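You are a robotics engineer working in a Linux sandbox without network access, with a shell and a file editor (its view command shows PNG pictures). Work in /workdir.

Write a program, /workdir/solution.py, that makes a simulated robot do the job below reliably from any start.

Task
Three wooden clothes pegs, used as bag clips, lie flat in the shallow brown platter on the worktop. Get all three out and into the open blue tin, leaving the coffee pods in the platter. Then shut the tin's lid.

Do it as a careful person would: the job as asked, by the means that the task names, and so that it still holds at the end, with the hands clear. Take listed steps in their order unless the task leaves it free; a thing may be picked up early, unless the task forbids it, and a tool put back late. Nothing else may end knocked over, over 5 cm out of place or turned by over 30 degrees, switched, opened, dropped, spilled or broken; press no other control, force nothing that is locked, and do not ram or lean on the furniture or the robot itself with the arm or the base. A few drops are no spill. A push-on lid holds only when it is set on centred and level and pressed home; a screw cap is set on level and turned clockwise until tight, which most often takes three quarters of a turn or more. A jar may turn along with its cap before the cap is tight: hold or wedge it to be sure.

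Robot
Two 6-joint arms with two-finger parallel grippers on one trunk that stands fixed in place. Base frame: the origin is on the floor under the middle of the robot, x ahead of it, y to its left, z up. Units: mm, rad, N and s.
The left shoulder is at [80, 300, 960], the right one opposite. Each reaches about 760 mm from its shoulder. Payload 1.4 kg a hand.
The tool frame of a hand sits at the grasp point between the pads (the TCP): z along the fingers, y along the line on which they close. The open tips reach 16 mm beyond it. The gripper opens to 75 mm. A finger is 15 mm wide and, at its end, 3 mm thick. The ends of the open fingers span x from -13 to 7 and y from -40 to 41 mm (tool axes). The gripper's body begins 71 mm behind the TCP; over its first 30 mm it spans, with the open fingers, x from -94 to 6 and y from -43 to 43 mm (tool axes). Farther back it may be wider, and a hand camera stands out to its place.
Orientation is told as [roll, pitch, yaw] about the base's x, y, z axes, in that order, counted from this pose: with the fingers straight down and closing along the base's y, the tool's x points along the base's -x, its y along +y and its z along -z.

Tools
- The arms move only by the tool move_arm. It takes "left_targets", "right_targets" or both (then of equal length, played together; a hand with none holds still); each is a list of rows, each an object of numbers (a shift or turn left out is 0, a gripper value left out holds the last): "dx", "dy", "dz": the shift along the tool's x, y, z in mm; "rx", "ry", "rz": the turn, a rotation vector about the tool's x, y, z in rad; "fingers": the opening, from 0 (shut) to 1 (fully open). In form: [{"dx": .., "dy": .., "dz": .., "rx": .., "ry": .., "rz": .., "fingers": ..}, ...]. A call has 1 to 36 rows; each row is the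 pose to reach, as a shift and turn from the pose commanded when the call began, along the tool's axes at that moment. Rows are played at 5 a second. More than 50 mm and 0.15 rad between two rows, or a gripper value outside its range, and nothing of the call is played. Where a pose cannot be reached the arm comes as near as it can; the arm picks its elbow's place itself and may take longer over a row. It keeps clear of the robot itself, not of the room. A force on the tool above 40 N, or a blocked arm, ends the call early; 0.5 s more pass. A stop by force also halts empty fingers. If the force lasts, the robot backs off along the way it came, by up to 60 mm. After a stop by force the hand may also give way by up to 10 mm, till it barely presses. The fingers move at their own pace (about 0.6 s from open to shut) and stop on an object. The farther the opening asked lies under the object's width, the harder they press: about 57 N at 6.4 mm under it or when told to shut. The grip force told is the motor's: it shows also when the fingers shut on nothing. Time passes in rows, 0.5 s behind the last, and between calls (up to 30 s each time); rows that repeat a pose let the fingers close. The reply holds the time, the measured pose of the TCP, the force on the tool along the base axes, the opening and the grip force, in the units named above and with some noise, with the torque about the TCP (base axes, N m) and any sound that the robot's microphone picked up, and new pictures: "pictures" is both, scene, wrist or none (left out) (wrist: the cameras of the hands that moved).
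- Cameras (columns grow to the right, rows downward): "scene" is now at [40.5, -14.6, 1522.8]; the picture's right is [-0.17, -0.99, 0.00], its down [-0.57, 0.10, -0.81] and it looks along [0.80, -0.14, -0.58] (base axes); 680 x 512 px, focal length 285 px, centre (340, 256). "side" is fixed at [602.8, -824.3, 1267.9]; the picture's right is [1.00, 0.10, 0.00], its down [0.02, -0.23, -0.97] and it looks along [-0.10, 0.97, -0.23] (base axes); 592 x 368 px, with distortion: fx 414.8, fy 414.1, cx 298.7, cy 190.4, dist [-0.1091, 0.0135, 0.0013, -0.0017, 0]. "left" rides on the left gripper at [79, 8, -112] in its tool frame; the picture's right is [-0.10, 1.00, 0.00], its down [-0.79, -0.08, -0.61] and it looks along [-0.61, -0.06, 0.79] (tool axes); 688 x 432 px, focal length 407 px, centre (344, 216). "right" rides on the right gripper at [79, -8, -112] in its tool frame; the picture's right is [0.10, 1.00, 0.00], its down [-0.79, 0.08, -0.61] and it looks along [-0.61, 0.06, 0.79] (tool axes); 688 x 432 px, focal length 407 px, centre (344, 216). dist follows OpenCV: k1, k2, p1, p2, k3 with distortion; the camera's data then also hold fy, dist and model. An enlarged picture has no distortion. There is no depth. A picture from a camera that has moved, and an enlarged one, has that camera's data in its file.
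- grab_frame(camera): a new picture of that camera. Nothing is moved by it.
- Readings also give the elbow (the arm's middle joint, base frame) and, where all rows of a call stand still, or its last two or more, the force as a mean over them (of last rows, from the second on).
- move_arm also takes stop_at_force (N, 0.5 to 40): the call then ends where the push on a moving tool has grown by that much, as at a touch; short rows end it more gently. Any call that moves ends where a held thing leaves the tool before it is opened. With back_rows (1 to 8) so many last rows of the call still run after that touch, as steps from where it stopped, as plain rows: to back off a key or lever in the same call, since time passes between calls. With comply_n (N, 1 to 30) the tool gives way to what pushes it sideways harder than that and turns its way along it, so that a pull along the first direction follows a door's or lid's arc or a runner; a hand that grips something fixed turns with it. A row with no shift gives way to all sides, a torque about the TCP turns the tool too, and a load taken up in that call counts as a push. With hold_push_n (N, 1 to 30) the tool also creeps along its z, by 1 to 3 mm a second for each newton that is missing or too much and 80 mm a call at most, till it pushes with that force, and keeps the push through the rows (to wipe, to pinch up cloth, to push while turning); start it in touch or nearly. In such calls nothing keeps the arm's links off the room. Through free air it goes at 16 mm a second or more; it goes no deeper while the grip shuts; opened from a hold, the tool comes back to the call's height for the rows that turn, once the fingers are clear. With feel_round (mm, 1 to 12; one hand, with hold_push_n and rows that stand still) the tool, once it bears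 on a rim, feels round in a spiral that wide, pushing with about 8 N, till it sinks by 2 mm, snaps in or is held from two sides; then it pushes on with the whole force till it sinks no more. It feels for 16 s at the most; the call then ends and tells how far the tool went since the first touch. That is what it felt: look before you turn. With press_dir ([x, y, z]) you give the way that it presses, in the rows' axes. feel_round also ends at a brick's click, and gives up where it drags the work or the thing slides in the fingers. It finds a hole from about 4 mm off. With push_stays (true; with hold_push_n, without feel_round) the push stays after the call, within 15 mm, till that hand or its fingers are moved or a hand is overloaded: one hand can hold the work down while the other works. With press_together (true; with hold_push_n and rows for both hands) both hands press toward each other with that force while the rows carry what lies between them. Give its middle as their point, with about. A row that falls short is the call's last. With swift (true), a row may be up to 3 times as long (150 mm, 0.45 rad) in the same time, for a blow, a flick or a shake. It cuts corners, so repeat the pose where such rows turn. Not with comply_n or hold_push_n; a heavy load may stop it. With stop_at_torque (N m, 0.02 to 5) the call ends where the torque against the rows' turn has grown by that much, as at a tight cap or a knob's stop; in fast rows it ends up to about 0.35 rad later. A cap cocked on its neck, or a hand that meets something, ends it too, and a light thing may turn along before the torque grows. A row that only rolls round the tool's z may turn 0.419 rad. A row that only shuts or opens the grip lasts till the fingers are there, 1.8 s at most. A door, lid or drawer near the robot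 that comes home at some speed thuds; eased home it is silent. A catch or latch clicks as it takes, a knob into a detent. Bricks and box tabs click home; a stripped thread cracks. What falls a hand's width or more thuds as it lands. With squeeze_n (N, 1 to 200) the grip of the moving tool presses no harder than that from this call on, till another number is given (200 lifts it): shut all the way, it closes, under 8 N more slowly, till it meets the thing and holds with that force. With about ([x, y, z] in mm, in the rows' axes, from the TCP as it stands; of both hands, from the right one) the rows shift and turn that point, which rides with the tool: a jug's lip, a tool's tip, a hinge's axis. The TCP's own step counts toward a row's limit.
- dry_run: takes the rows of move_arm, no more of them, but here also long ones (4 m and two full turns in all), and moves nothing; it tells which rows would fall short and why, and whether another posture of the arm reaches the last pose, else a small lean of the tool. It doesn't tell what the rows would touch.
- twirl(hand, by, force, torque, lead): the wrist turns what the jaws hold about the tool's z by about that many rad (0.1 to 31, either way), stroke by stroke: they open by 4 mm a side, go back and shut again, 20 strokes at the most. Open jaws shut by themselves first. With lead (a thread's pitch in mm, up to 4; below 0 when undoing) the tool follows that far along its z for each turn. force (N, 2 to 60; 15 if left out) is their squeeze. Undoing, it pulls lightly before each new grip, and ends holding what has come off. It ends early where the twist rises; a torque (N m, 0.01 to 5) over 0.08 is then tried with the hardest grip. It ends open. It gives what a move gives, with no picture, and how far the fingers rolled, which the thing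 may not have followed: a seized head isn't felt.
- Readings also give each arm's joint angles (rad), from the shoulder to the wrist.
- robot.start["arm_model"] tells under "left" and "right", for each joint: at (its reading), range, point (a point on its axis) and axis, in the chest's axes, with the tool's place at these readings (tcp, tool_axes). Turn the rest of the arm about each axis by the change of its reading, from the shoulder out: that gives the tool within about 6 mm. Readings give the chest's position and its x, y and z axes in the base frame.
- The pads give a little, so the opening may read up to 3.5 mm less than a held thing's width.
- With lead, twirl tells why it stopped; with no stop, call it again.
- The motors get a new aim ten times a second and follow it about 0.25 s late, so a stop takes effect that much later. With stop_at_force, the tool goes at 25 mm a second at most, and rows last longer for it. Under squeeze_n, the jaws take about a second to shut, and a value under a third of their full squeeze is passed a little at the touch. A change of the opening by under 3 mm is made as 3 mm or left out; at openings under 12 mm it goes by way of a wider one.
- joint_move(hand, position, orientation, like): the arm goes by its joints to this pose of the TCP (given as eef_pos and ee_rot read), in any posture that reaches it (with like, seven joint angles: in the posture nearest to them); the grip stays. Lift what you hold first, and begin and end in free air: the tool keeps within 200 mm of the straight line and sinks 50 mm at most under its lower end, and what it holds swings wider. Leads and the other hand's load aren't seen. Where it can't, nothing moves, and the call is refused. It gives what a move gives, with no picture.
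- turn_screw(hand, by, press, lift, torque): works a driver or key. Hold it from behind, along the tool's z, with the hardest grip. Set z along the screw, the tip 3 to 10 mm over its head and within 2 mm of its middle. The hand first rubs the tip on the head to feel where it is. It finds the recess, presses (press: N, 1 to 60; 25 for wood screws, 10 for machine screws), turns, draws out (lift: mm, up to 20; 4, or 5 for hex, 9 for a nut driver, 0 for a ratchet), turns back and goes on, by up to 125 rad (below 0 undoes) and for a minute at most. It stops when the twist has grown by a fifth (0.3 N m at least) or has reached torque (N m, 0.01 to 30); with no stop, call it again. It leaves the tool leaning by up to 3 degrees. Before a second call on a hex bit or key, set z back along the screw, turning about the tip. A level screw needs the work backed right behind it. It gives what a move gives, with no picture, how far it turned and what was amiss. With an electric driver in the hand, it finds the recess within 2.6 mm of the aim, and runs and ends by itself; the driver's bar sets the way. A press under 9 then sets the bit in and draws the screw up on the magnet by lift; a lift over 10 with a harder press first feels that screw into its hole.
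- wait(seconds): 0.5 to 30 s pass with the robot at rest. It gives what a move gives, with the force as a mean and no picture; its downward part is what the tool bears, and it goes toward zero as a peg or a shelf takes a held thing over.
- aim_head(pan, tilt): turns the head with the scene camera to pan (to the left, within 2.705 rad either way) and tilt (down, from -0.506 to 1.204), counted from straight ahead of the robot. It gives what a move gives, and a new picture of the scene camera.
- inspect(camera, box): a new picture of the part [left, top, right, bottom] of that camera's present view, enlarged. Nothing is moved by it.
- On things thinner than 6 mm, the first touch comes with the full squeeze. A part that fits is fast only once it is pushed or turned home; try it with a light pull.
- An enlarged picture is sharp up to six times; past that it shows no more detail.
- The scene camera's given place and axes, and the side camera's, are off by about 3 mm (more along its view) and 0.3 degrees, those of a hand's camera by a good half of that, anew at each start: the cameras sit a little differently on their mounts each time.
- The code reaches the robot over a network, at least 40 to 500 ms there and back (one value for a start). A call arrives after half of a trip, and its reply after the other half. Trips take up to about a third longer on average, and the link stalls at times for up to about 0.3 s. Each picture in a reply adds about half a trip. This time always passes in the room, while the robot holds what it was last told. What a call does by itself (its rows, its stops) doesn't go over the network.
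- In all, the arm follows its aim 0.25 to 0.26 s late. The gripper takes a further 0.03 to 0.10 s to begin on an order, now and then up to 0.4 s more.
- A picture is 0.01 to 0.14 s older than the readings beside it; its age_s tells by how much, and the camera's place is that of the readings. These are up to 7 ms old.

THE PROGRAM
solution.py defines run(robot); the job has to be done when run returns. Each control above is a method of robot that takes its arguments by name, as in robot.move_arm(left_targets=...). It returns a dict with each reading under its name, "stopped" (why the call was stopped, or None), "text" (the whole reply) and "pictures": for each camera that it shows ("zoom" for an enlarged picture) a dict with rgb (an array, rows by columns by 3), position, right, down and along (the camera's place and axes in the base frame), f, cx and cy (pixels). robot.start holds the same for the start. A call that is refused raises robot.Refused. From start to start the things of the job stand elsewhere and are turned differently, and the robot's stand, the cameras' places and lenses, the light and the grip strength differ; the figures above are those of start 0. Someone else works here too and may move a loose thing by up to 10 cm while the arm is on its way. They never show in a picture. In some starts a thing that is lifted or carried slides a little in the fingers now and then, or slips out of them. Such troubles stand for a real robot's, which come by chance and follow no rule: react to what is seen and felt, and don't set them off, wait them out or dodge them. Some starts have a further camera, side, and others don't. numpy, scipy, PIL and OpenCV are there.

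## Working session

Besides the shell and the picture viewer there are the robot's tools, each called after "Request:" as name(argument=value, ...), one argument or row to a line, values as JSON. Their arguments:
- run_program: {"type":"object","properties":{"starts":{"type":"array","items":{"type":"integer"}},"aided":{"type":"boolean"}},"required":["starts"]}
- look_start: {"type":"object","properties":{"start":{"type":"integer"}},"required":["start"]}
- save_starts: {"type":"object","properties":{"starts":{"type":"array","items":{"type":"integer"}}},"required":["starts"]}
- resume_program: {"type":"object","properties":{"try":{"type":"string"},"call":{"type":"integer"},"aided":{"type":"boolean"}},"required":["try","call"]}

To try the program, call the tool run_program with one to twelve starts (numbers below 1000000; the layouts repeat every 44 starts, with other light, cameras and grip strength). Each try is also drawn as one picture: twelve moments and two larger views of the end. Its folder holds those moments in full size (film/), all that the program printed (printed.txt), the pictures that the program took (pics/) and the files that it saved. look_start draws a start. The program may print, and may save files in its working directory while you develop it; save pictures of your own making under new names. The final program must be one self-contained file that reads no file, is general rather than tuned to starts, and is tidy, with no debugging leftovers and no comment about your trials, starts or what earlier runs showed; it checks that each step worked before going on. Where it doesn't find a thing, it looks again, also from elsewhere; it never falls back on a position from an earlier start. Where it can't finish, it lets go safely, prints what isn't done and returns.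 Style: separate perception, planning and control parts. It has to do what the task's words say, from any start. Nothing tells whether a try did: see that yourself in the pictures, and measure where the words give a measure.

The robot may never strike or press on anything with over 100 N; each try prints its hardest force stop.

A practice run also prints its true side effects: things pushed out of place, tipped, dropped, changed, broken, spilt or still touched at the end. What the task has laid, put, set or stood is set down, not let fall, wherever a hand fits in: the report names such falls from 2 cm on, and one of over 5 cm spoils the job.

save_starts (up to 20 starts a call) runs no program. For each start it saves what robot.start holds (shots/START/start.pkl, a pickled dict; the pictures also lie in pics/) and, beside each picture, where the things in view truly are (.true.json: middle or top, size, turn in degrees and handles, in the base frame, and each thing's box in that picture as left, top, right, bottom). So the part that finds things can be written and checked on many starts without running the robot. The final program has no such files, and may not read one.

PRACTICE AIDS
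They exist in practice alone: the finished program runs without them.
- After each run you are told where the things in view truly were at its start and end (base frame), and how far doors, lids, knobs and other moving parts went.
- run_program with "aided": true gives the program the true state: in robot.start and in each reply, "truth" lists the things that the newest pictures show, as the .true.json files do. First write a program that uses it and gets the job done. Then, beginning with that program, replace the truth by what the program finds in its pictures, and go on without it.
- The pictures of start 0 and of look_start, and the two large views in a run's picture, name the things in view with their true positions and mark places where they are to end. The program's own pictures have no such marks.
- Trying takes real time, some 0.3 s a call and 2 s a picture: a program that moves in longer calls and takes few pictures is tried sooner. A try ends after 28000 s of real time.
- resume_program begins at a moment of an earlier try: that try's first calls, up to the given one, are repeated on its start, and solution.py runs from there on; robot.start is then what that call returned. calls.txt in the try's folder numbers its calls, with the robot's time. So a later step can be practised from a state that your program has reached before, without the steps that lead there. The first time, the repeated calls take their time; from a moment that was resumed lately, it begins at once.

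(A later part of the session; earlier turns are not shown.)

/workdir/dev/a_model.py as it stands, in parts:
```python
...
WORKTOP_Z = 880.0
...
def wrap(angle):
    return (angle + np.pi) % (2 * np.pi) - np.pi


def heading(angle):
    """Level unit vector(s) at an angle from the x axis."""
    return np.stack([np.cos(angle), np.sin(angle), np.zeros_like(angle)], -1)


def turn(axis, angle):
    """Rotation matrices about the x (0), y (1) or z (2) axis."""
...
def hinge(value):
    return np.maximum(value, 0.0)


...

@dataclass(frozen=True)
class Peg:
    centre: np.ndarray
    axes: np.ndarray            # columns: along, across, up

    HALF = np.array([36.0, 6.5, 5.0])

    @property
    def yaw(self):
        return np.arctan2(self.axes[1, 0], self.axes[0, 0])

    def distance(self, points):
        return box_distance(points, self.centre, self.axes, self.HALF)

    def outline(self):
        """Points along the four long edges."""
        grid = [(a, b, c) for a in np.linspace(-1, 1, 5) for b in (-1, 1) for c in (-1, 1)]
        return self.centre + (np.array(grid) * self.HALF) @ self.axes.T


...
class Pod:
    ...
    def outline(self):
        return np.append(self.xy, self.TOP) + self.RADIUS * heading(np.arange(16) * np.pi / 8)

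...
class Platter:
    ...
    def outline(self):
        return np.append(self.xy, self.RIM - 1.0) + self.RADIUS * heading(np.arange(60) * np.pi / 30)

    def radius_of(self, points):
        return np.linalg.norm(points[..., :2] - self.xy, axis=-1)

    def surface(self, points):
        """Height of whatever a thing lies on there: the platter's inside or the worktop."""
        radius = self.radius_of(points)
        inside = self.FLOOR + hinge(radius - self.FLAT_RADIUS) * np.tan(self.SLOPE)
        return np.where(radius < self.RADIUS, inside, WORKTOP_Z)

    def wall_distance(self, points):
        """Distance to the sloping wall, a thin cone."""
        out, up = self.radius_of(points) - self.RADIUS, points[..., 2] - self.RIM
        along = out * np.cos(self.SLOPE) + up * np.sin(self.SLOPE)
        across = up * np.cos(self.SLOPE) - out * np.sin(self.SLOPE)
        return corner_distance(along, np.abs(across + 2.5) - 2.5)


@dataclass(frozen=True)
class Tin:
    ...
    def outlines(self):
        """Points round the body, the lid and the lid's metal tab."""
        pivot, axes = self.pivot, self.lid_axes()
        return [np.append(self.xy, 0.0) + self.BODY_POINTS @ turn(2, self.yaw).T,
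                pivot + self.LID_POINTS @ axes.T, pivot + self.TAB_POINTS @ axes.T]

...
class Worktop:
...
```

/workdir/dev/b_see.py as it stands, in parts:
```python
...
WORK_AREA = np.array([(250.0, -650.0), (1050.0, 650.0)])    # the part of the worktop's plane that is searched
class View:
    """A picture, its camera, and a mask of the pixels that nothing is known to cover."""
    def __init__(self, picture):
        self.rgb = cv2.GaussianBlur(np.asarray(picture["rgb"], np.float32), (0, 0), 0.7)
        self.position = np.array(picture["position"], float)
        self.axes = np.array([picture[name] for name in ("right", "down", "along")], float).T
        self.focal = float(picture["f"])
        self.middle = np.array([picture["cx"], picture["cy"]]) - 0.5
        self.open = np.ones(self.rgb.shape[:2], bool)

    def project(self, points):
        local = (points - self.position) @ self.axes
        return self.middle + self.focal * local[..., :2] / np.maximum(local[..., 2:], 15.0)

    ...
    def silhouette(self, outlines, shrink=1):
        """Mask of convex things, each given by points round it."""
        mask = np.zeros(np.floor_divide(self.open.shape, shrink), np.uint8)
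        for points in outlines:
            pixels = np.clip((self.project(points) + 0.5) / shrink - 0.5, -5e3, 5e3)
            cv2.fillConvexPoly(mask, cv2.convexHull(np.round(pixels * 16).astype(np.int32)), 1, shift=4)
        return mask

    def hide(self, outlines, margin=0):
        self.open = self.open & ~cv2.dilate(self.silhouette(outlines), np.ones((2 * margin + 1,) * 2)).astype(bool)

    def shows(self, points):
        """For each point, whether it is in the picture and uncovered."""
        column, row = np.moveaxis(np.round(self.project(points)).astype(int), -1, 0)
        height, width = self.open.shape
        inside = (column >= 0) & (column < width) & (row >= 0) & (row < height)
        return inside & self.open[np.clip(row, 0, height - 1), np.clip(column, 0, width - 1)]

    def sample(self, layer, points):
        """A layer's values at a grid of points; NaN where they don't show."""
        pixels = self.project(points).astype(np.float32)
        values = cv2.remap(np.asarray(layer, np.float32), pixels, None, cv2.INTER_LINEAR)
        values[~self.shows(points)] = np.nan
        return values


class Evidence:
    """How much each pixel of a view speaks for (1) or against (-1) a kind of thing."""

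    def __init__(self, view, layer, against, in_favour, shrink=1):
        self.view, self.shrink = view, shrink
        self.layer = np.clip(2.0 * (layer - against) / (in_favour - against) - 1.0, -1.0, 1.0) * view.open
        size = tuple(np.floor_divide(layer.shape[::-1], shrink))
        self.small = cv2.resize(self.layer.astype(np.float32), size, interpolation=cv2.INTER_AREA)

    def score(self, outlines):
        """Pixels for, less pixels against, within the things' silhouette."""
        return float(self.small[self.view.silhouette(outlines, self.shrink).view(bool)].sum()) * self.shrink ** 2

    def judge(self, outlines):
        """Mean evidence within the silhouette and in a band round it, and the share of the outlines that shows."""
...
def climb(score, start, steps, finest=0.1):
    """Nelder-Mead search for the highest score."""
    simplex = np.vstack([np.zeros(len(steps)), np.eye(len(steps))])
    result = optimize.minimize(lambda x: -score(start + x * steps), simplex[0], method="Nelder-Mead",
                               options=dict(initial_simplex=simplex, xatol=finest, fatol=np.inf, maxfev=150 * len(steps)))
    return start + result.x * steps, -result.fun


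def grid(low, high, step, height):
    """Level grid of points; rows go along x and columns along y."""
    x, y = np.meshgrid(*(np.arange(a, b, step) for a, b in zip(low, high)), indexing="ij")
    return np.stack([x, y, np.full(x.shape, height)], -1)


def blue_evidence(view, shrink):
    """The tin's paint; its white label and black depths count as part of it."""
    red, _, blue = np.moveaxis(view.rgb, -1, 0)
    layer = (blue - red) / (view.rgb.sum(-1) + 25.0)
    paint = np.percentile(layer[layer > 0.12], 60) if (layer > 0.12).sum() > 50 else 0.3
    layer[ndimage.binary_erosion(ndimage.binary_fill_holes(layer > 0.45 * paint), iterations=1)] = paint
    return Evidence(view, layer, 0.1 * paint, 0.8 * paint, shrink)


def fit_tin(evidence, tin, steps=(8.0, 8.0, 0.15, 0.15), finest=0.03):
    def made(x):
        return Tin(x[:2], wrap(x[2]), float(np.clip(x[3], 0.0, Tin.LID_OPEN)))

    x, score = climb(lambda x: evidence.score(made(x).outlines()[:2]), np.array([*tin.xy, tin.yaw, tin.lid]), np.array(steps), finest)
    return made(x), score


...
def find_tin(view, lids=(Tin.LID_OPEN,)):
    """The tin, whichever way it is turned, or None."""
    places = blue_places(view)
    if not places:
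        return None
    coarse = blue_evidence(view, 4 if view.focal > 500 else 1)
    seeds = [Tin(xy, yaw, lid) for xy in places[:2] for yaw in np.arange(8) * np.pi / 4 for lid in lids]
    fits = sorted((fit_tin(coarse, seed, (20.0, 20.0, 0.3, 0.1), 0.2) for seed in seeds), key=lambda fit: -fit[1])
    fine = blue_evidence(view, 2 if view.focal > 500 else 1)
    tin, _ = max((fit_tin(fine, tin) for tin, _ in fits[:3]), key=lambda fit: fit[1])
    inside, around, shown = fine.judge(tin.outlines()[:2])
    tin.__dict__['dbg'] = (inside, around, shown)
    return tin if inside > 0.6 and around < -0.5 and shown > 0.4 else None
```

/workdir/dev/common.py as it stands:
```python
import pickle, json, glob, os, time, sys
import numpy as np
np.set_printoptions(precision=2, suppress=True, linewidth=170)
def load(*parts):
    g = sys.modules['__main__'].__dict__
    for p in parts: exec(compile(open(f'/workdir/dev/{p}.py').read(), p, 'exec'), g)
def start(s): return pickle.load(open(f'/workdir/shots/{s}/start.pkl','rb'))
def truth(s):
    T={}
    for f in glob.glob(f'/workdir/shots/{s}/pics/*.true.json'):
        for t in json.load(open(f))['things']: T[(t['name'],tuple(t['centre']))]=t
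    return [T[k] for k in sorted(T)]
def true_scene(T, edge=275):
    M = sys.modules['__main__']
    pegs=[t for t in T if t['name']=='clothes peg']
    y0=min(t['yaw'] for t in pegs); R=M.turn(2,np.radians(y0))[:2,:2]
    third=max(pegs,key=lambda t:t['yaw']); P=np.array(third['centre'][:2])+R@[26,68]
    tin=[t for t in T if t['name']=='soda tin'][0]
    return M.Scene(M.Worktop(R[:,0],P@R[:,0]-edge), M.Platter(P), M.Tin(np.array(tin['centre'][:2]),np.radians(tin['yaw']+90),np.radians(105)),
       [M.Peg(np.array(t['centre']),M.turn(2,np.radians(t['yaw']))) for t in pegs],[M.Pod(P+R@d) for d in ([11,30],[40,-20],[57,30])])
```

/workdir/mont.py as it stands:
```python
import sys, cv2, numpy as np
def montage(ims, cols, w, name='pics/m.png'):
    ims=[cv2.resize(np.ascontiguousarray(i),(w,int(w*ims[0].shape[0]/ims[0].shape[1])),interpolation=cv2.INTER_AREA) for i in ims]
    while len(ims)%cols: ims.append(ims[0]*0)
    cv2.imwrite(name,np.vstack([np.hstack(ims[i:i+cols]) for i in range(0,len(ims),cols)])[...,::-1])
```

View /workdir/pics/m.png

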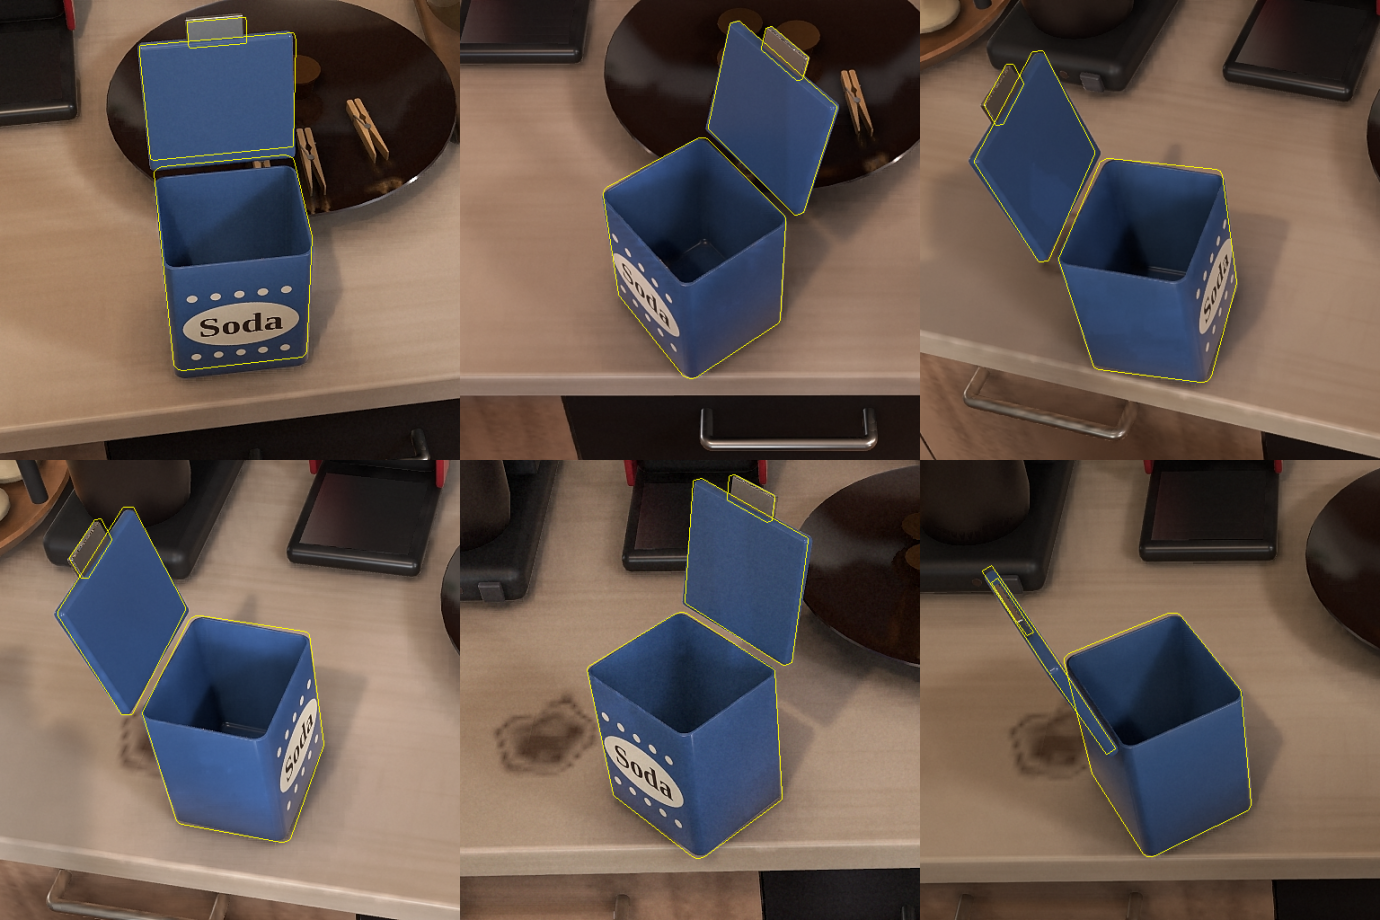

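```bash
cd /workdir && python3 - <<'E'
s=open('dev/b_see.py').read()
a=s.index('    def __init__(self, view, layer, against'); b=s.index('    def score(self')
s=s[:a]+'''    def __init__(self, view, layer, level, spread, shrink=1):
        """The thing is where the layer exceeds the level; its edges lie half way up the layer's steps."""
        self.view, self.shrink = view, shrink
        high, low = (ndimage.uniform_filter(pick(layer, 7), 5) for pick in (ndimage.maximum_filter, ndimage.minimum_filter))
        level = np.where((high > level) & (low < level) & (high - low > spread), (high + low) / 2, level)
        self.layer = np.clip((layer - level) / spread, -1.0, 1.0) * view.open
        size = tuple(np.floor_divide(layer.shape[::-1], shrink))
        self.small = cv2.resize(self.layer.astype(np.float32), size, interpolation=cv2.INTER_AREA)

'''+s[b:]
a=s.index('def blue_evidence'); b=s.index('def fit_tin')
s=s[:a]+'''def blue_evidence(view, shrink):
    """The tin's paint; its white label and black depths count as part of it."""
    red, _, blue = np.moveaxis(view.rgb, -1, 0)
    layer = (blue - red) / (view.rgb.sum(-1) + 25.0)
    paint = np.percentile(layer[layer > 0.12], 60) if (layer > 0.12).sum() > 50 else 0.3
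    enclosed = ndimage.binary_erosion(ndimage.binary_fill_holes(layer > 0.25 * paint), iterations=2)
    layer = np.where(enclosed, np.maximum(layer, 0.5 * paint), np.minimum(layer, paint))
    return Evidence(view, layer, 0.25 * paint, 0.25 * paint, shrink)


'''+s[b:]
s=s.replace("    tin.__dict__['dbg'] = (inside, around, shown)\n","    DBG['tin'] = (inside, around, shown)\n")
s+='''

def worktop_colour(view):
    """The commonest light colour over the work area."""
    points = grid(*WORK_AREA, 4.0, WORKTOP_Z)
    colours = view.sample(view.rgb, points).reshape(-1, 3)
    colours = colours[np.isfinite(colours[:, 0])]
    low, high = np.percentile(colours[:, 1], (60, 90))
    return np.median(colours[(colours[:, 1] >= low) & (colours[:, 1] <= high)], 0)


def dark_evidence(view, shrink):
    layer = -view.rgb[..., 0] / worktop_colour(view)[0]
    return Evidence(view, layer, -0.45, 0.15, shrink)


def platter_place(view):
    """Where the work area looks most like a dark disc with a light surround."""
    step = 4.0
    points = grid(WORK_AREA[0] - 200.0, WORK_AREA[1] + 200.0, step, Platter.RIM)
    dark = np.nan_to_num(view.sample(dark_evidence(view, 1).layer, points))
    radius = np.linalg.norm(grid((-180.0, -180.0), (181.0, 181.0), step, 0.0), axis=-1) - Platter.RADIUS
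    disc, inner, outer = (cv2.filter2D(dark, -1, (ring / ring.sum()).astype(np.float32))
                          for ring in (radius < -20.0, np.abs(radius + 11.0) < 9.0, np.abs(radius - 11.0) < 9.0))
    within = ((points[..., :2] > WORK_AREA[0]) & (points[..., :2] < WORK_AREA[1])).all(-1)
    response = np.where(within, 0.5 * disc + inner - outer, -np.inf)
    DBG['place'] = response.max()
    return points[np.unravel_index(np.argmax(response), response.shape)][:2]


def find_platter(view, near):
    evidence = dark_evidence(view, 1)
    xy, _ = climb(lambda xy: evidence.score([Platter(xy).outline()]), near, np.array([8.0, 8.0]), 0.03)
    inside, around, shown = evidence.judge([Platter(xy).outline()])
    DBG['platter'] = (inside, around, shown)
    return Platter(xy) if inside > 0.5 and inside - around > 0.7 and shown > 0.35 else None


def find_worktop(view, platter):
    """The front edge: the long line before the platter below which the light top ends."""
    underside = WORKTOP_Z - 30.0
    layer = np.log(view.rgb[..., 1] + view.rgb[..., 2] + 20.0)
    depths, spans = np.arange(-480.0, -Platter.RADIUS, 2.0), np.arange(-500.0, 500.0, 8.0)

    def best_step(angle):
        points = (np.append(platter.xy, underside) + depths[:, None, None] * heading(angle)
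                  + spans[:, None] * heading(angle + np.pi / 2))
        values = view.sample(layer, points)
        steps = np.nan_to_num(np.clip(values[4:] - values[:-4], -0.4, 0.4)).mean(1)
        return steps.max(), depths[np.argmax(steps) + 2], angle

    _, _, angle = max(map(best_step, np.radians(np.arange(-70.0, 71.0, 1.0))))
    strength, depth, angle = max(map(best_step, angle + np.radians(np.arange(-1.0, 1.1, 0.2))))
    DBG['edge'] = strength
    return Worktop(heading(angle)[:2], platter.xy @ heading(angle)[:2] + depth) if strength > 0.1 else None
'''
open('dev/b_see.py','w').write(s)
E
echo "DBG={}" >> dev/common.py; sed -i 's/^DBG={}$//' dev/common.py; python3 - <<'E'
s=open('/workdir/dev/common.py').read().replace("DBG={}","")
open('/workdir/dev/common.py','w').write(s.rstrip()+"\nDBG={}\n")
E
cat > t_tin.py <<'E'
import os; os.environ['OMP_NUM_THREADS']='1'
import sys; sys.path.insert(0,'dev')
from common import *
from mont import *
load('a_model','b_see')
np.set_printoptions(precision=1)
for f in sorted(glob.glob('data/009*.pkl')+glob.glob('data/010*.pkl')):
    S=pickle.load(open(f,'rb')); o=f[9:-4].ljust(8)
    sc=true_scene(S['truth'])
    v=View(S['ztin']); t=find_tin(v)
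    o+=f' tin '+('none' if t is None else f'{t.xy-sc.tin.xy} {np.degrees(wrap(t.yaw-sc.tin.yaw)):5.1f} {np.degrees(t.lid):.0f}')+f" {np.round(DBG['tin'],1)}"
    t=t or sc.tin
    w=View(S['scene']); w.hide(t.outlines(),1); xy=platter_place(w)
    z=View(S['zplat']); z.hide(t.outlines(),4); p=find_platter(z,xy)
    o+=f" | place {xy-sc.platter.xy} {DBG['place']:.1f} plat {None if p is None else p.xy-sc.platter.xy} {np.array(DBG['platter'])}"
    e=find_worktop(w,p or sc.platter)
    o+=f" | edge {DBG['edge']:.2f} {np.degrees(np.arctan2(*e.inward[::-1])):.1f} {e.depth(sc.platter.xy):.0f}"
    print(o)
E
python3 t_tin.py | sed -E 's/ +/ /g'
```

```text
start0 tin [ 1.3 -0.6] -0.6 100 [ 0.9 -0.9 1. ] | place [-2. 0.] 1.3 plat [-1.8 -0.5] [ 0.7 -0.8 0.9] | edge 0.39 -0.0 278
start1 tin [ 8.3 -0.6] -0.3 103 [ 0.8 -0.9 1. ] | place [6. 0.] 1.6 plat [ 7.8 -0.9] [ 0.7 -0.8 0.9] | edge 0.35 0.2 272
start10 tin [-0.3 2.5] 2.1 103 [ 0.8 -1. 1. ] | place [-6. 2.] 1.8 plat [-5.9 2.7] [ 0.6 -0.8 1. ] | edge 0.36 0.2 280
start12 tin [2.7 0.8] 1.8 102 [ 0.8 -1. 1. ] | place [-6. 4.] 1.7 plat [-4.6 1.4] [ 0.6 -0.9 1. ] | edge 0.37 0.2 277
start13 tin [2.6 5.2] -1.5 103 [ 0.8 -1. 1. ] | place [-2. 4.] 1.4 plat [-9.6 11.3] [ 0.6 -0.6 0.9] | edge 0.38 -0.2 278
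start17 tin [-2.1 -2.1] -1.2 105 [ 0.8 -1. 1. ] | place [-10. -4.] 1.7 plat [-8.4 -2.7] [ 0.7 -0.8 1. ] | edge 0.38 -0.0 282
start2 tin [ 4.3 -2.3] 0.7 102 [ 0.8 -1. 1. ] | place [ 4. -2.] 1.8 plat [ 1. -2.8] [ 0.7 -0.8 1. ] | edge 0.37 0.4 273
start27 tin [4.7 8.1] 0.2 105 [ 0.9 -1. 1. ] | place [ 1.5 12.3] 1.1 plat None [ 0.4 -0.8 0.7] | edge 0.38 -45.0 280
start39 tin [-8.1 3.3] -0.4 105 [ 0.8 -1. 1. ] | place [-22. 0.] 1.4 plat [-21.9 -0.3] [ 0.6 -0.7 0.8] | edge 0.36 -0.0 288
start4 tin [0.9 1.3] -1.3 105 [ 0.8 -1. 1. ] | place [-6. 0.] 1.5 plat [-9.1 0.2] [ 0.6 -0.8 0.9] | edge 0.30 -0.2 279
start5 tin [ 6.3 -1.4] 0.8 105 [ 0.9 -1. 1. ] | place [6. 0.] 1.7 plat None [ 0.5 -0.9 0.9] | edge 0.33 0.4 274
start8 tin [ 4.3 -1.7] 2.0 105 [ 0.9 -0.9 1. ] | place [ 0. -2.] 1.5 plat [ 1.8 -2.7] [ 0.8 -0.7 0.8] | edge 0.39 0.2 274
start22 tin [ 3.5 -4.9] -2.3 105 [ 0.8 -0.9 1. ] | place [-4. -6.] 1.6 plat [-1.6 -4.9] [ 0.8 -0.8 0.8] | edge 0.40 -0.0 278
start36 tin [ 0.2 -3.4] -1.6 105 [ 0.9 -1. 1. ] | place [-6.5 -3.7] 1.5 plat None [ 0.5 -0.7 0.9] | edge 0.39 -45.0 276
start44 tin [5.7 4. ] -0.4 101 [ 0.9 -0.9 1. ] | place [6. 4.] 1.3 plat [6.3 4.9] [ 0.7 -0.8 0.9] | edge 0.38 -0.0 272
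start54 tin [2.6 0.7] 0.8 104 [ 0.8 -1. 1. ] | place [-2. -2.] 1.9 plat [-4.3 -4. ] [ 0.8 -0.8 1. ] | edge 0.32 -0.0 278
start57 tin [-4.2 1.8] -2.0 102 [ 0.8 -1. 1. ] | place [-14. 4.] 1.3 plat [-17. 9.3] [ 0.7 -0.7 0.9] | edge 0.38 -0.0 283
start61 tin [-4. 1.8] -0.5 105 [ 0.8 -1. 1. ] | place [-14. 4.] 1.8 plat [-11.9 3.7] [ 0.7 -0.8 1. ] | edge 0.39 0.2 282
```

```bash
cd /workdir && python3 - <<'E'
s=open('dev/b_see.py').read()
a=s.index('def dark_evidence'); b=s.index('def platter_place')
s=s[:a]+'''def rim_contrast(view, layer, outline, gap):
    """Mean rise of a layer outward across a round outline, over `gap` pixels; a covered part counts for a little."""
    pixels = view.project(outline)
    normals = (np.roll(pixels, 1, 0) - np.roll(pixels, -1, 0)) @ np.array([[0.0, 1.0], [-1.0, 0.0]])
    normals *= np.sign((normals * (pixels - pixels.mean(0))).sum()) / np.linalg.norm(normals, axis=1, keepdims=True)
    inner, outer = cv2.remap(layer, (pixels + gap / 2 * np.array([-normals, normals])).astype(np.float32), None, cv2.INTER_LINEAR)
    return np.where(view.shows(outline), np.tanh((outer - inner) / 0.5), 0.3).mean()


def lightness(view):
    return np.log(view.rgb[..., 0] + view.rgb[..., 1] + 20.0)


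'''+s[b:]
s=s.replace("np.nan_to_num(view.sample(dark_evidence(view, 1).layer, points))","np.nan_to_num(np.clip(3.0 - 6.7 * view.sample(view.rgb[..., 0], points) / worktop_colour(view)[0], -1.0, 1.0))")
a=s.index('def find_platter'); b=s.index('def find_worktop')
s=s[:a]+'''def find_platter(view, near):
    """The platter, whose middle is within a few centimetres of a place, or None."""
    xy = near
    for gap in (24.0, 8.0, 3.0):
        layer = cv2.GaussianBlur(lightness(view), (0, 0), gap / 5.0)
        xy, contrast = climb(lambda xy: rim_contrast(view, layer, Platter(xy).outline(), gap), xy, np.full(2, gap / 2), 0.03)
    shown = view.shows(Platter(xy).outline()).mean()
    DBG['platter'] = (contrast, shown)
    return Platter(xy) if contrast > 0.45 and shown > 0.35 else None


'''+s[b:]
s+='''

def wood_layer(view):
    """High where a pixel is both light and orange, as the pegs are."""
    red, green, blue = np.moveaxis(view.rgb, -1, 0)
    return np.minimum(2.0 * (red - blue), 1.5 * green)


def wood_evidence(view, region):
    """Evidence of pegs, with the level set by the brightest wood within a region."""
    layer = wood_layer(view)
    values = layer[view.silhouette(region).view(bool) & view.open]
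    peak = max(np.percentile(values, 99.5), 60.0) if len(values) else 150.0
    return Evidence(view, layer, 0.5 * peak, 0.2 * peak)
'''
open('dev/b_see.py','w').write(s)
s=open('dev/a_model.py').read().replace("heading(np.arange(60) * np.pi / 30)","heading(np.arange(120) * np.pi / 60)")
open('dev/a_model.py','w').write(s)
E
python3 t_tin.py | sed -E 's/ +/ /g; s/ \| edge.*//'
cat > t_wood.py <<'E'
import sys; sys.path.insert(0,'dev')
from common import *
from mont import *
load('a_model','b_see')
ims=[]
for n in ('009_start0','009_start4','009_start10','009_start17','010_start36','010_start54'):
    S=pickle.load(open(f'data/{n}.pkl','rb'))
    for k in ('zplat','view'):
        if k not in S: continue
        v=View(S[k]); l=wood_layer(v); r,g,b=np.moveaxis(v.rgb,-1,0)
        ims.append(np.hstack([S[k]['rgb'][:432,:680],cv2.applyColorMap(np.clip(l,0,255).astype(np.uint8),cv2.COLORMAP_TURBO)[:432,:680,::-1]]))
montage(ims,2,700)
E
python3 t_wood.py
```

```text
start0 tin [ 1.3 -0.6] -0.6 100 [ 0.9 -0.9 1. ] | place [-6. 0.] 1.4 plat [0.8 0.3] [0.5 0.9]
start1 tin [ 8.3 -0.6] -0.3 103 [ 0.8 -0.9 1. ] | place [ 2. -4.] 1.5 plat [ 9.6 -1. ] [0.7 0.9]
start10 tin [-0.3 2.5] 2.1 103 [ 0.8 -1. 1. ] | place [-10. 2.] 1.8 plat None [0.4 1. ]
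start12 tin [2.7 0.8] 1.8 102 [ 0.8 -1. 1. ] | place [-6. 0.] 1.8 plat None [0.4 1. ]
start13 tin [2.6 5.2] -1.5 103 [ 0.8 -1. 1. ] | place [-10. 4.] 1.5 plat None [0.4 0.9]
start17 tin [-2.1 -2.1] -1.2 105 [ 0.8 -1. 1. ] | place [-14. -4.] 1.9 plat [-2.6 -2.5] [0.5 1. ]
start2 tin [ 4.3 -2.3] 0.7 102 [ 0.8 -1. 1. ] | place [ 0. -2.] 1.9 plat None [0.4 1. ]
start27 tin [4.7 8.1] 0.2 105 [ 0.9 -1. 1. ] | place [-18.5 12.3] 1.2 plat None [0.2 0.7]
start39 tin [-8.1 3.3] -0.4 105 [ 0.8 -1. 1. ] | place [-26. -4.] 1.5 plat None [0.4 0.8]
start4 tin [0.9 1.3] -1.3 105 [ 0.8 -1. 1. ] | place [-10. 0.] 1.5 plat None [0.3 0.9]
start5 tin [ 6.3 -1.4] 0.8 105 [ 0.9 -1. 1. ] | place [2. 0.] 1.7 plat [6.3 0.5] [0.7 0.9]
start8 tin [ 4.3 -1.7] 2.0 105 [ 0.9 -0.9 1. ] | place [-4. -2.] 1.6 plat [ 3.9 -1. ] [0.5 0.8]
start22 tin [ 3.5 -4.9] -2.3 105 [ 0.8 -0.9 1. ] | place [-8. -6.] 1.7 plat [ 0.9 -3.6] [0.5 0.8]
start36 tin [ 0.2 -3.4] -1.6 105 [ 0.9 -1. 1. ] | place [-18.5 0.3] 1.5 plat None [0.4 0.9]
start44 tin [5.7 4. ] -0.4 101 [ 0.9 -0.9 1. ] | place [2. 4.] 1.4 plat [6.6 5. ] [0.7 0.8]
start54 tin [2.6 0.7] 0.8 104 [ 0.8 -1. 1. ] | place [-6. -2.] 1.9 plat [ 2.2 -1.5] [0.7 1. ]
start57 tin [-4.2 1.8] -2.0 102 [ 0.8 -1. 1. ] | place [-22. 4.] 1.5 plat None [0.4 0.9]
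start61 tin [-4. 1.8] -0.5 105 [ 0.8 -1. 1. ] | place [-14. 4.] 1.9 plat None [0.4 1. ]
```

View /workdir/pics/m.png

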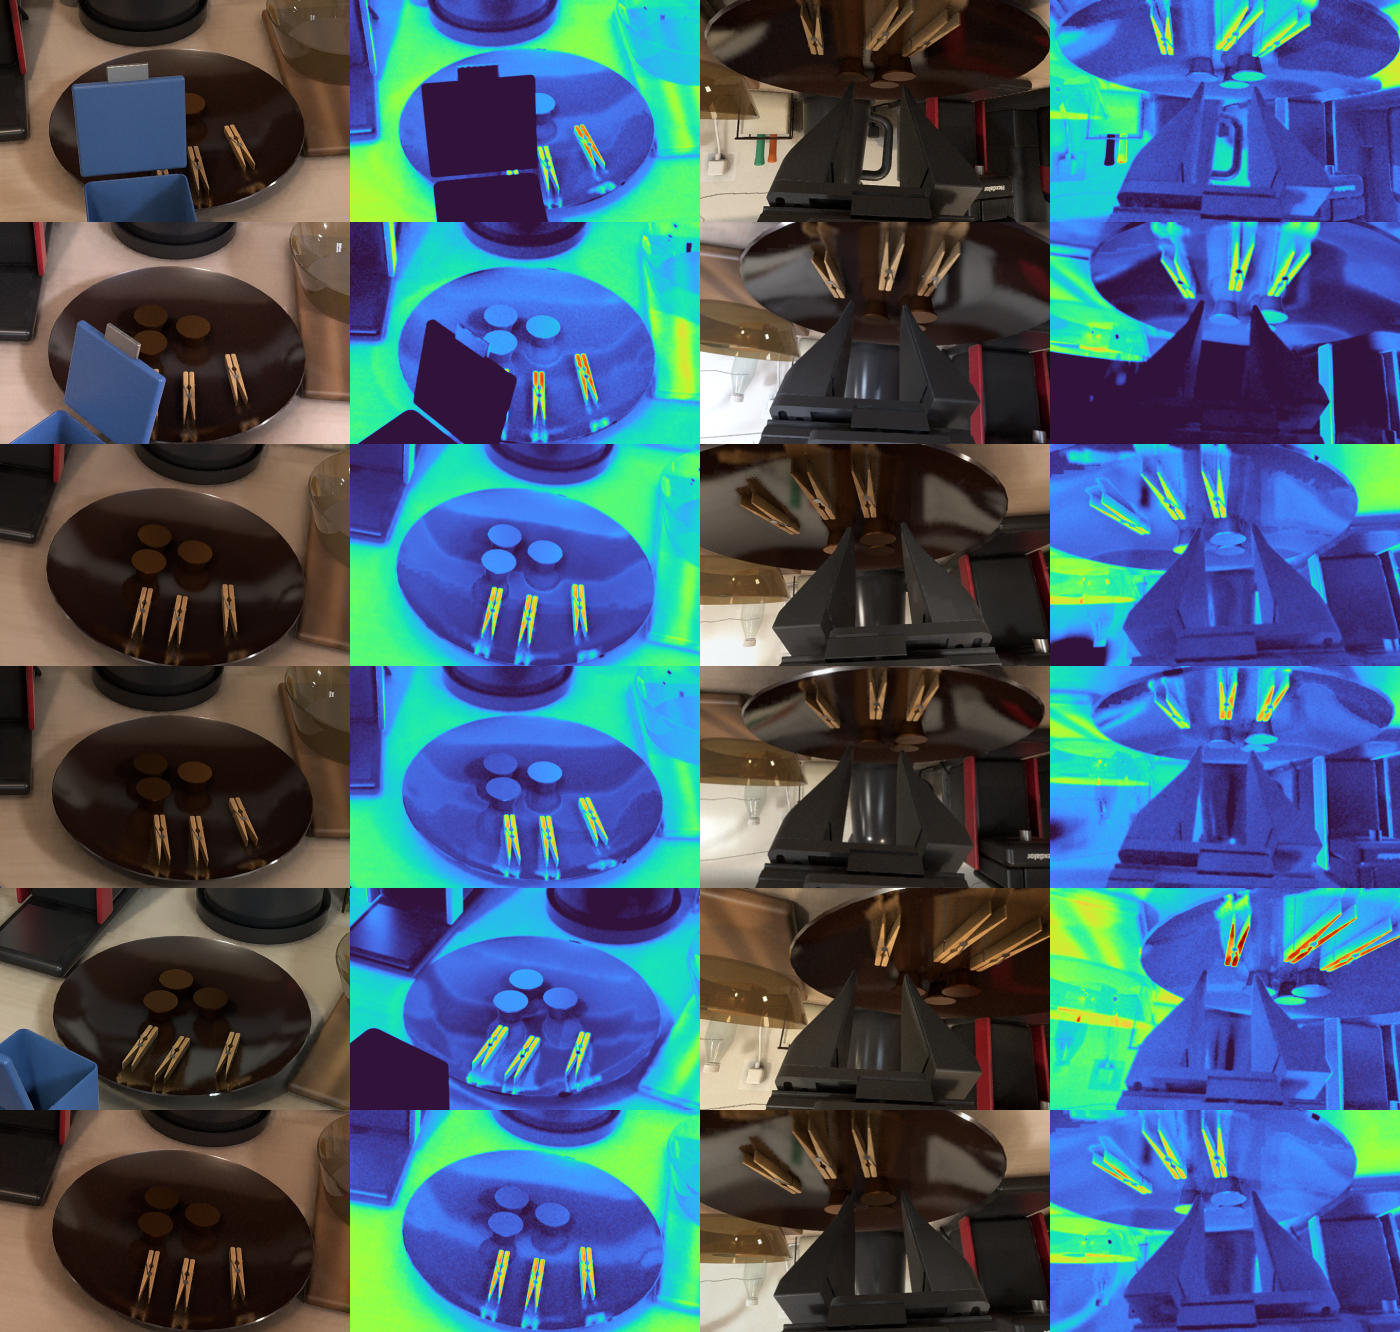

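```bash
cd /workdir && cat > t_rim.py <<'E'
import sys; sys.path.insert(0,'dev')
from common import *
from mont import *
load('a_model','b_see')
np.set_printoptions(precision=1); ims=[]
for n in ('009_start10','009_start27','009_start4','010_start57'):
    S=pickle.load(open(f'data/{n}.pkl','rb')); sc=true_scene(S['truth']); v=View(S['zplat']); v.hide(sc.tin.outlines(),12)
    x=np.array([*sc.platter.xy,145.]); ring=lambda x: np.append(x[:2],917)+x[2]*heading(np.arange(120)*np.pi/60)
    for gap in (16.,8.,3.):
        layer=cv2.GaussianBlur(lightness(v),(0,0),gap/5); x,c=climb(lambda x: rim_contrast(v,layer,ring(x),gap),x,np.full(3,gap/2),0.03); print(n,gap,x-[*sc.platter.xy,0],round(c,2))
    a=np.arange(360)*np.pi/180; r=np.arange(125,170,0.25)
    P=np.append(x[:2],917)+r[:,None,None]*heading(a)
    ims.append(cv2.resize(np.clip(np.nan_to_num(v.sample(v.rgb,P))*1.4,0,255).astype(np.uint8),(1080,180)))
montage(ims,1,1080)
E
python3 t_rim.py
```

```text
009_start10 16.0 [ -5.4   3.5 142.5] 0.83
009_start10 8.0 [ -4.    4.8 142.1] 0.82
009_start10 3.0 [ -3.4   4.9 142.3] 0.73
009_start27 16.0 [ -8.5  23.8 157.8] 0.57
009_start27 8.0 [ -5.6  23.7 158.6] 0.48
009_start27 3.0 [ -4.6  19.3 156.7] 0.33
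009_start4 16.0 [ -4.4  -0.3 143.2] 0.76
009_start4 8.0 [ -2.6   0.8 142.7] 0.75
009_start4 3.0 [ -2.3   0.8 142.8] 0.68
010_start57 16.0 [-12.5   2.  140.8] 0.64
010_start57 8.0 [ -8.7   2.1 141.3] 0.7
010_start57 3.0 [ -8.1   1.9 142.1] 0.68
```

View /workdir/pics/m.png

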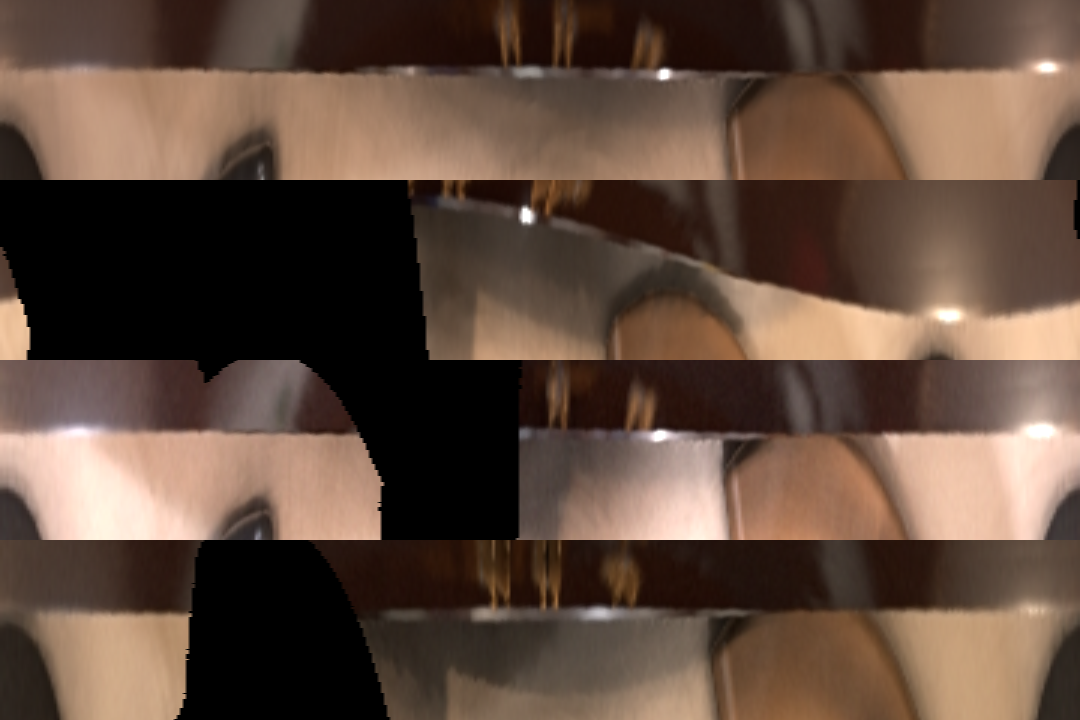

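```bash
cd /workdir && python3 - <<'E'
s=open('dev/a_model.py').read()
s=s.replace("        return np.append(self.xy, self.RIM - 1.0) + self.RADIUS * heading(np.arange(120) * np.pi / 60)",
 '        """Points along the rim, inside its bright bevel."""\n        return np.append(self.xy, self.RIM - 0.5) + (self.RADIUS - 2.5) * heading(np.arange(120) * np.pi / 60)')
s=s.replace("self.RADIUS * heading(np.arange(16) * np.pi / 8)","self.RADIUS * heading(np.arange(24) * np.pi / 12)")
s=s.replace('''@dataclass(frozen=True)
class Tin:''','''    def lying_peg(self, xy, yaw):
        """A peg at rest there, with each end on whatever lies under it."""
        ends = np.append(xy, 0.0) + heading(yaw) * np.array([[-0.9], [0.9]]) * Peg.HALF[0]
        low, high = self.surface(ends)
        slope = np.arctan2(high - low, 1.8 * Peg.HALF[0])
        return Peg(np.append(xy, (low + high) / 2 + Peg.HALF[2]), turn(2, yaw) @ turn(1, -slope))


@dataclass(frozen=True)
class Tin:''').replace("np.abs(across + 2.5) - 2.5)\n\n\n    def lying_peg","np.abs(across + 2.5) - 2.5)\n\n    def lying_peg")
open('dev/a_model.py','w').write(s)

s=open('dev/b_see.py').read()
a=s.index('def find_platter'); b=s.index('def find_worktop')
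s=s[:a]+'''def find_platter(view, near):
    """The platter, whose middle is within a few centimetres of a place, or None."""
    layer = cv2.GaussianBlur(lightness(view), (0, 0), 1.0)
    gap = 5.0 * view.focal / np.linalg.norm(np.append(near, Platter.RIM) - view.position)
    xy = max(grid(near - 39.0, near + 40.0, 3.0, 0.0)[..., :2].reshape(-1, 2),
             key=lambda xy: rim_contrast(view, layer, Platter(xy).outline(), gap))
    xy, contrast = climb(lambda xy: rim_contrast(view, layer, Platter(xy).outline(), 0.6 * gap), xy, np.full(2, 2.0))
    shown = view.shows(Platter(xy).outline()).mean()
    DBG['platter'] = (contrast, shown)
    return Platter(xy) if contrast > 0.42 and shown > 0.35 else None


'''+s[b:]
a=s.index('def wood_evidence')
s=s[:a]+'''def peaks(response, points, least, apart):
    """Indices of a map's highest places, best first and well apart."""
    response, found = np.nan_to_num(response, nan=-np.inf), []
    while response.max() > least:
        found.append(np.unravel_index(np.argmax(response), response.shape))
        response = np.where(apart(points - points[found[-1]], found[-1]), response, -np.inf)
    return found


def masked_means(values, kernels):
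    """Means of a map under each kernel; NaN where more than a little of it is covered."""
    shown = np.isfinite(values).astype(np.float32)
    values, means = np.nan_to_num(values), []
    for kernel in kernels:
        kernel = (kernel / kernel.sum()).astype(np.float32)
        share, total = (cv2.filter2D(part, -1, kernel, borderType=cv2.BORDER_CONSTANT) for part in (shown, values))
        means.append(np.where(share > 0.85, total / np.maximum(share, 0.85), np.nan))
    return means


def peg_evidence(view, pegs):
    """Evidence for pegs that lie about where they are expected: half way from their ground to their wood."""
    layer = wood_layer(view)
    inside = view.silhouette([peg.outline() for peg in pegs])
    near = cv2.dilate(inside, np.ones((31, 31))).view(bool) & view.open
    ground, wood = np.percentile(layer[near], (25, 96)) if near.any() else (0.0, 200.0)
    spread = max(wood - ground, 30.0)
    return Evidence(view, layer, ground + 0.5 * spread, 0.25 * spread)


def find_pegs(view, platter, allowed, low, high):
    """Pegs that show whole between two corners: bars that are more like wood than all round them."""
    step = 1.5
    points = grid(low, high, step, 0.0)
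    points[..., 2] = platter.surface(points) + 1.6 * Peg.HALF[2]
    values = np.log(hinge(view.sample(wood_layer(view), points)) + 40.0)
    offsets, yaws, responses = grid((-51.0, -51.0), (52.0, 52.0), step, 0.0), np.arange(24) * np.pi / 24, []
    for yaw in yaws:
        along, across = offsets @ heading(yaw), offsets @ heading(yaw + np.pi / 2)
        parts = [(np.abs(along - middle) < length) & (np.abs(across - side) < 4.0) for middle, side, length in
                 [(-22, 0, 11), (0, 0, 11), (22, 0, 11), (0, -16, 32), (0, 16, 32), (-46, 0, 5), (46, 0, 5)]]
        means = masked_means(values, parts)
        responses.append(0.5 * (np.min(means[:3], 0) + np.mean(means[:3], 0))
                         - 0.7 * np.max(means[3:5], 0) - 0.3 * np.max(means[5:], 0))
    responses = np.nan_to_num(responses, nan=-1.0)
    best, response = yaws[responses.argmax(0)], np.where(allowed(points), responses.max(0), -1.0)

    def apart(shifts, index):
        return (np.abs(shifts @ heading(best[index])) > 55.0) | (np.abs(shifts @ heading(best[index] + np.pi / 2)) > 11.0)

    pegs = []
    DBG['pegs'] = []
    for index in peaks(response, points, 0.12, apart)[:6]:
        evidence = peg_evidence(view, [platter.lying_peg(points[index][:2], best[index])])
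        x, _ = climb(lambda x: evidence.score([platter.lying_peg(x[:2], x[2]).outline()[Peg.TOP_FACE]]),
                     np.append(points[index][:2], best[index]), np.array([2.0, 2.0, 0.05]))
        peg = platter.lying_peg(x[:2], x[2])
        inside, around, _ = evidence.judge([peg.outline()[Peg.TOP_FACE]])
        DBG['pegs'].append((response[index], inside, around))
        pegs.append(peg)
    return pegs


def find_pods(view, platter):
    """Pods in the platter: dull orange discs with a clear edge."""
    step = 1.5
    points = grid(platter.xy - Platter.RADIUS, platter.xy + Platter.RADIUS, step, Pod.TOP)
    values = np.log(hinge(view.sample(wood_layer(view), points)) + 15.0)
    offsets = grid((-30.0, -30.0), (31.0, 31.0), step, 0.0)
    edge = np.linalg.norm(offsets, axis=-1) - Pod.RADIUS
    sector = np.floor(np.arctan2(offsets[..., 1], offsets[..., 0]) / (np.pi / 4)) % 8
    inner, outer = (np.array(masked_means(values, [(np.abs(edge - middle) < 1.8) & (sector == k) for k in range(8)]))
                    for middle in (-3.0, 3.0))
    response = np.tanh((inner - outer) / 0.2).mean(0) - 2.0 * inner.std(0)
    response[platter.radius_of(points) > Platter.FLAT_RADIUS + 15.0] = np.nan
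    found = peaks(response, points, 0.0, lambda shifts, _: np.linalg.norm(shifts, axis=-1) > 1.8 * Pod.RADIUS)
    DBG['pods'] = [response[index] for index in found]
    return [Pod(points[index][:2]) for index in found]
'''
open('dev/b_see.py','w').write(s)
s=open('dev/a_model.py').read()
s=s.replace("    HALF = np.array([36.0, 6.5, 5.0])\n","    HALF = np.array([36.0, 6.5, 5.0])\n    TOP_FACE = slice(1, None, 2)    # of the outline's points\n")
open('dev/a_model.py','w').write(s)
E
cat > t_peg.py <<'E'
import os; os.environ['OMP_NUM_THREADS']='1'
import sys; sys.path.insert(0,'dev')
from common import *
from mont import *
load('a_model','b_see')
np.set_printoptions(precision=1)
for f in sorted(glob.glob('data/009*.pkl')+glob.glob('data/010*.pkl')):
    S=pickle.load(open(f,'rb')); o=f[14:-4].ljust(3)
    sc=true_scene(S['truth']); t=find_tin(View(S['ztin']))
    w=View(S['scene']); w.hide(t.outlines(),1); xy=platter_place(w)
    z=View(S['zplat']); z.hide(t.outlines(),5); p=find_platter(z,xy); e=p.xy-sc.platter.xy
    o+=f" plat {e} {DBG['platter'][0]:.2f} tin {t.xy-sc.tin.xy-e} |"
    t0=time.time(); pegs=find_pegs(z,p,lambda q:p.radius_of(q)<125,p.xy-170,p.xy+170); t1=time.time()
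    for q,d in zip(pegs,DBG['pegs']):
        m=min(sc.pegs,key=lambda m:np.linalg.norm(m.centre-q.centre)); o+=f" {(q.centre-m.centre)[:2]-e} {np.degrees(wrap(2*(q.yaw-m.yaw))/2):.0f} ({d[0]:.2f} {d[1]:.1f} {d[2]:.1f})"
    o+=' | pods'
    for q,d in zip(find_pods(z,p),DBG['pods']): o+=f" {min(np.linalg.norm(q.xy-e-m.xy) for m in sc.pods):.0f}({d:.2f})"
    print(o,f'{t1-t0:.1f}s')
E
python3 t_peg.py | sed -E 's/ +/ /g'
```

```text
0 plat [-1. 0.2] 0.72 tin [ 2.3 -0.8] | [ 1.3 -0.5] -0 (0.78 0.1 -0.8) | pods 85(0.21) 1.0sTraceback (most recent call last):
  File "/workdir/t_peg.py", line 11, in <module>
    z=View(S['zplat']); z.hide(t.outlines(),5); p=find_platter(z,xy); e=p.xy-sc.platter.xy
                                                                        ^^^^
AttributeError: 'NoneType' object has no attribute 'xy'
```

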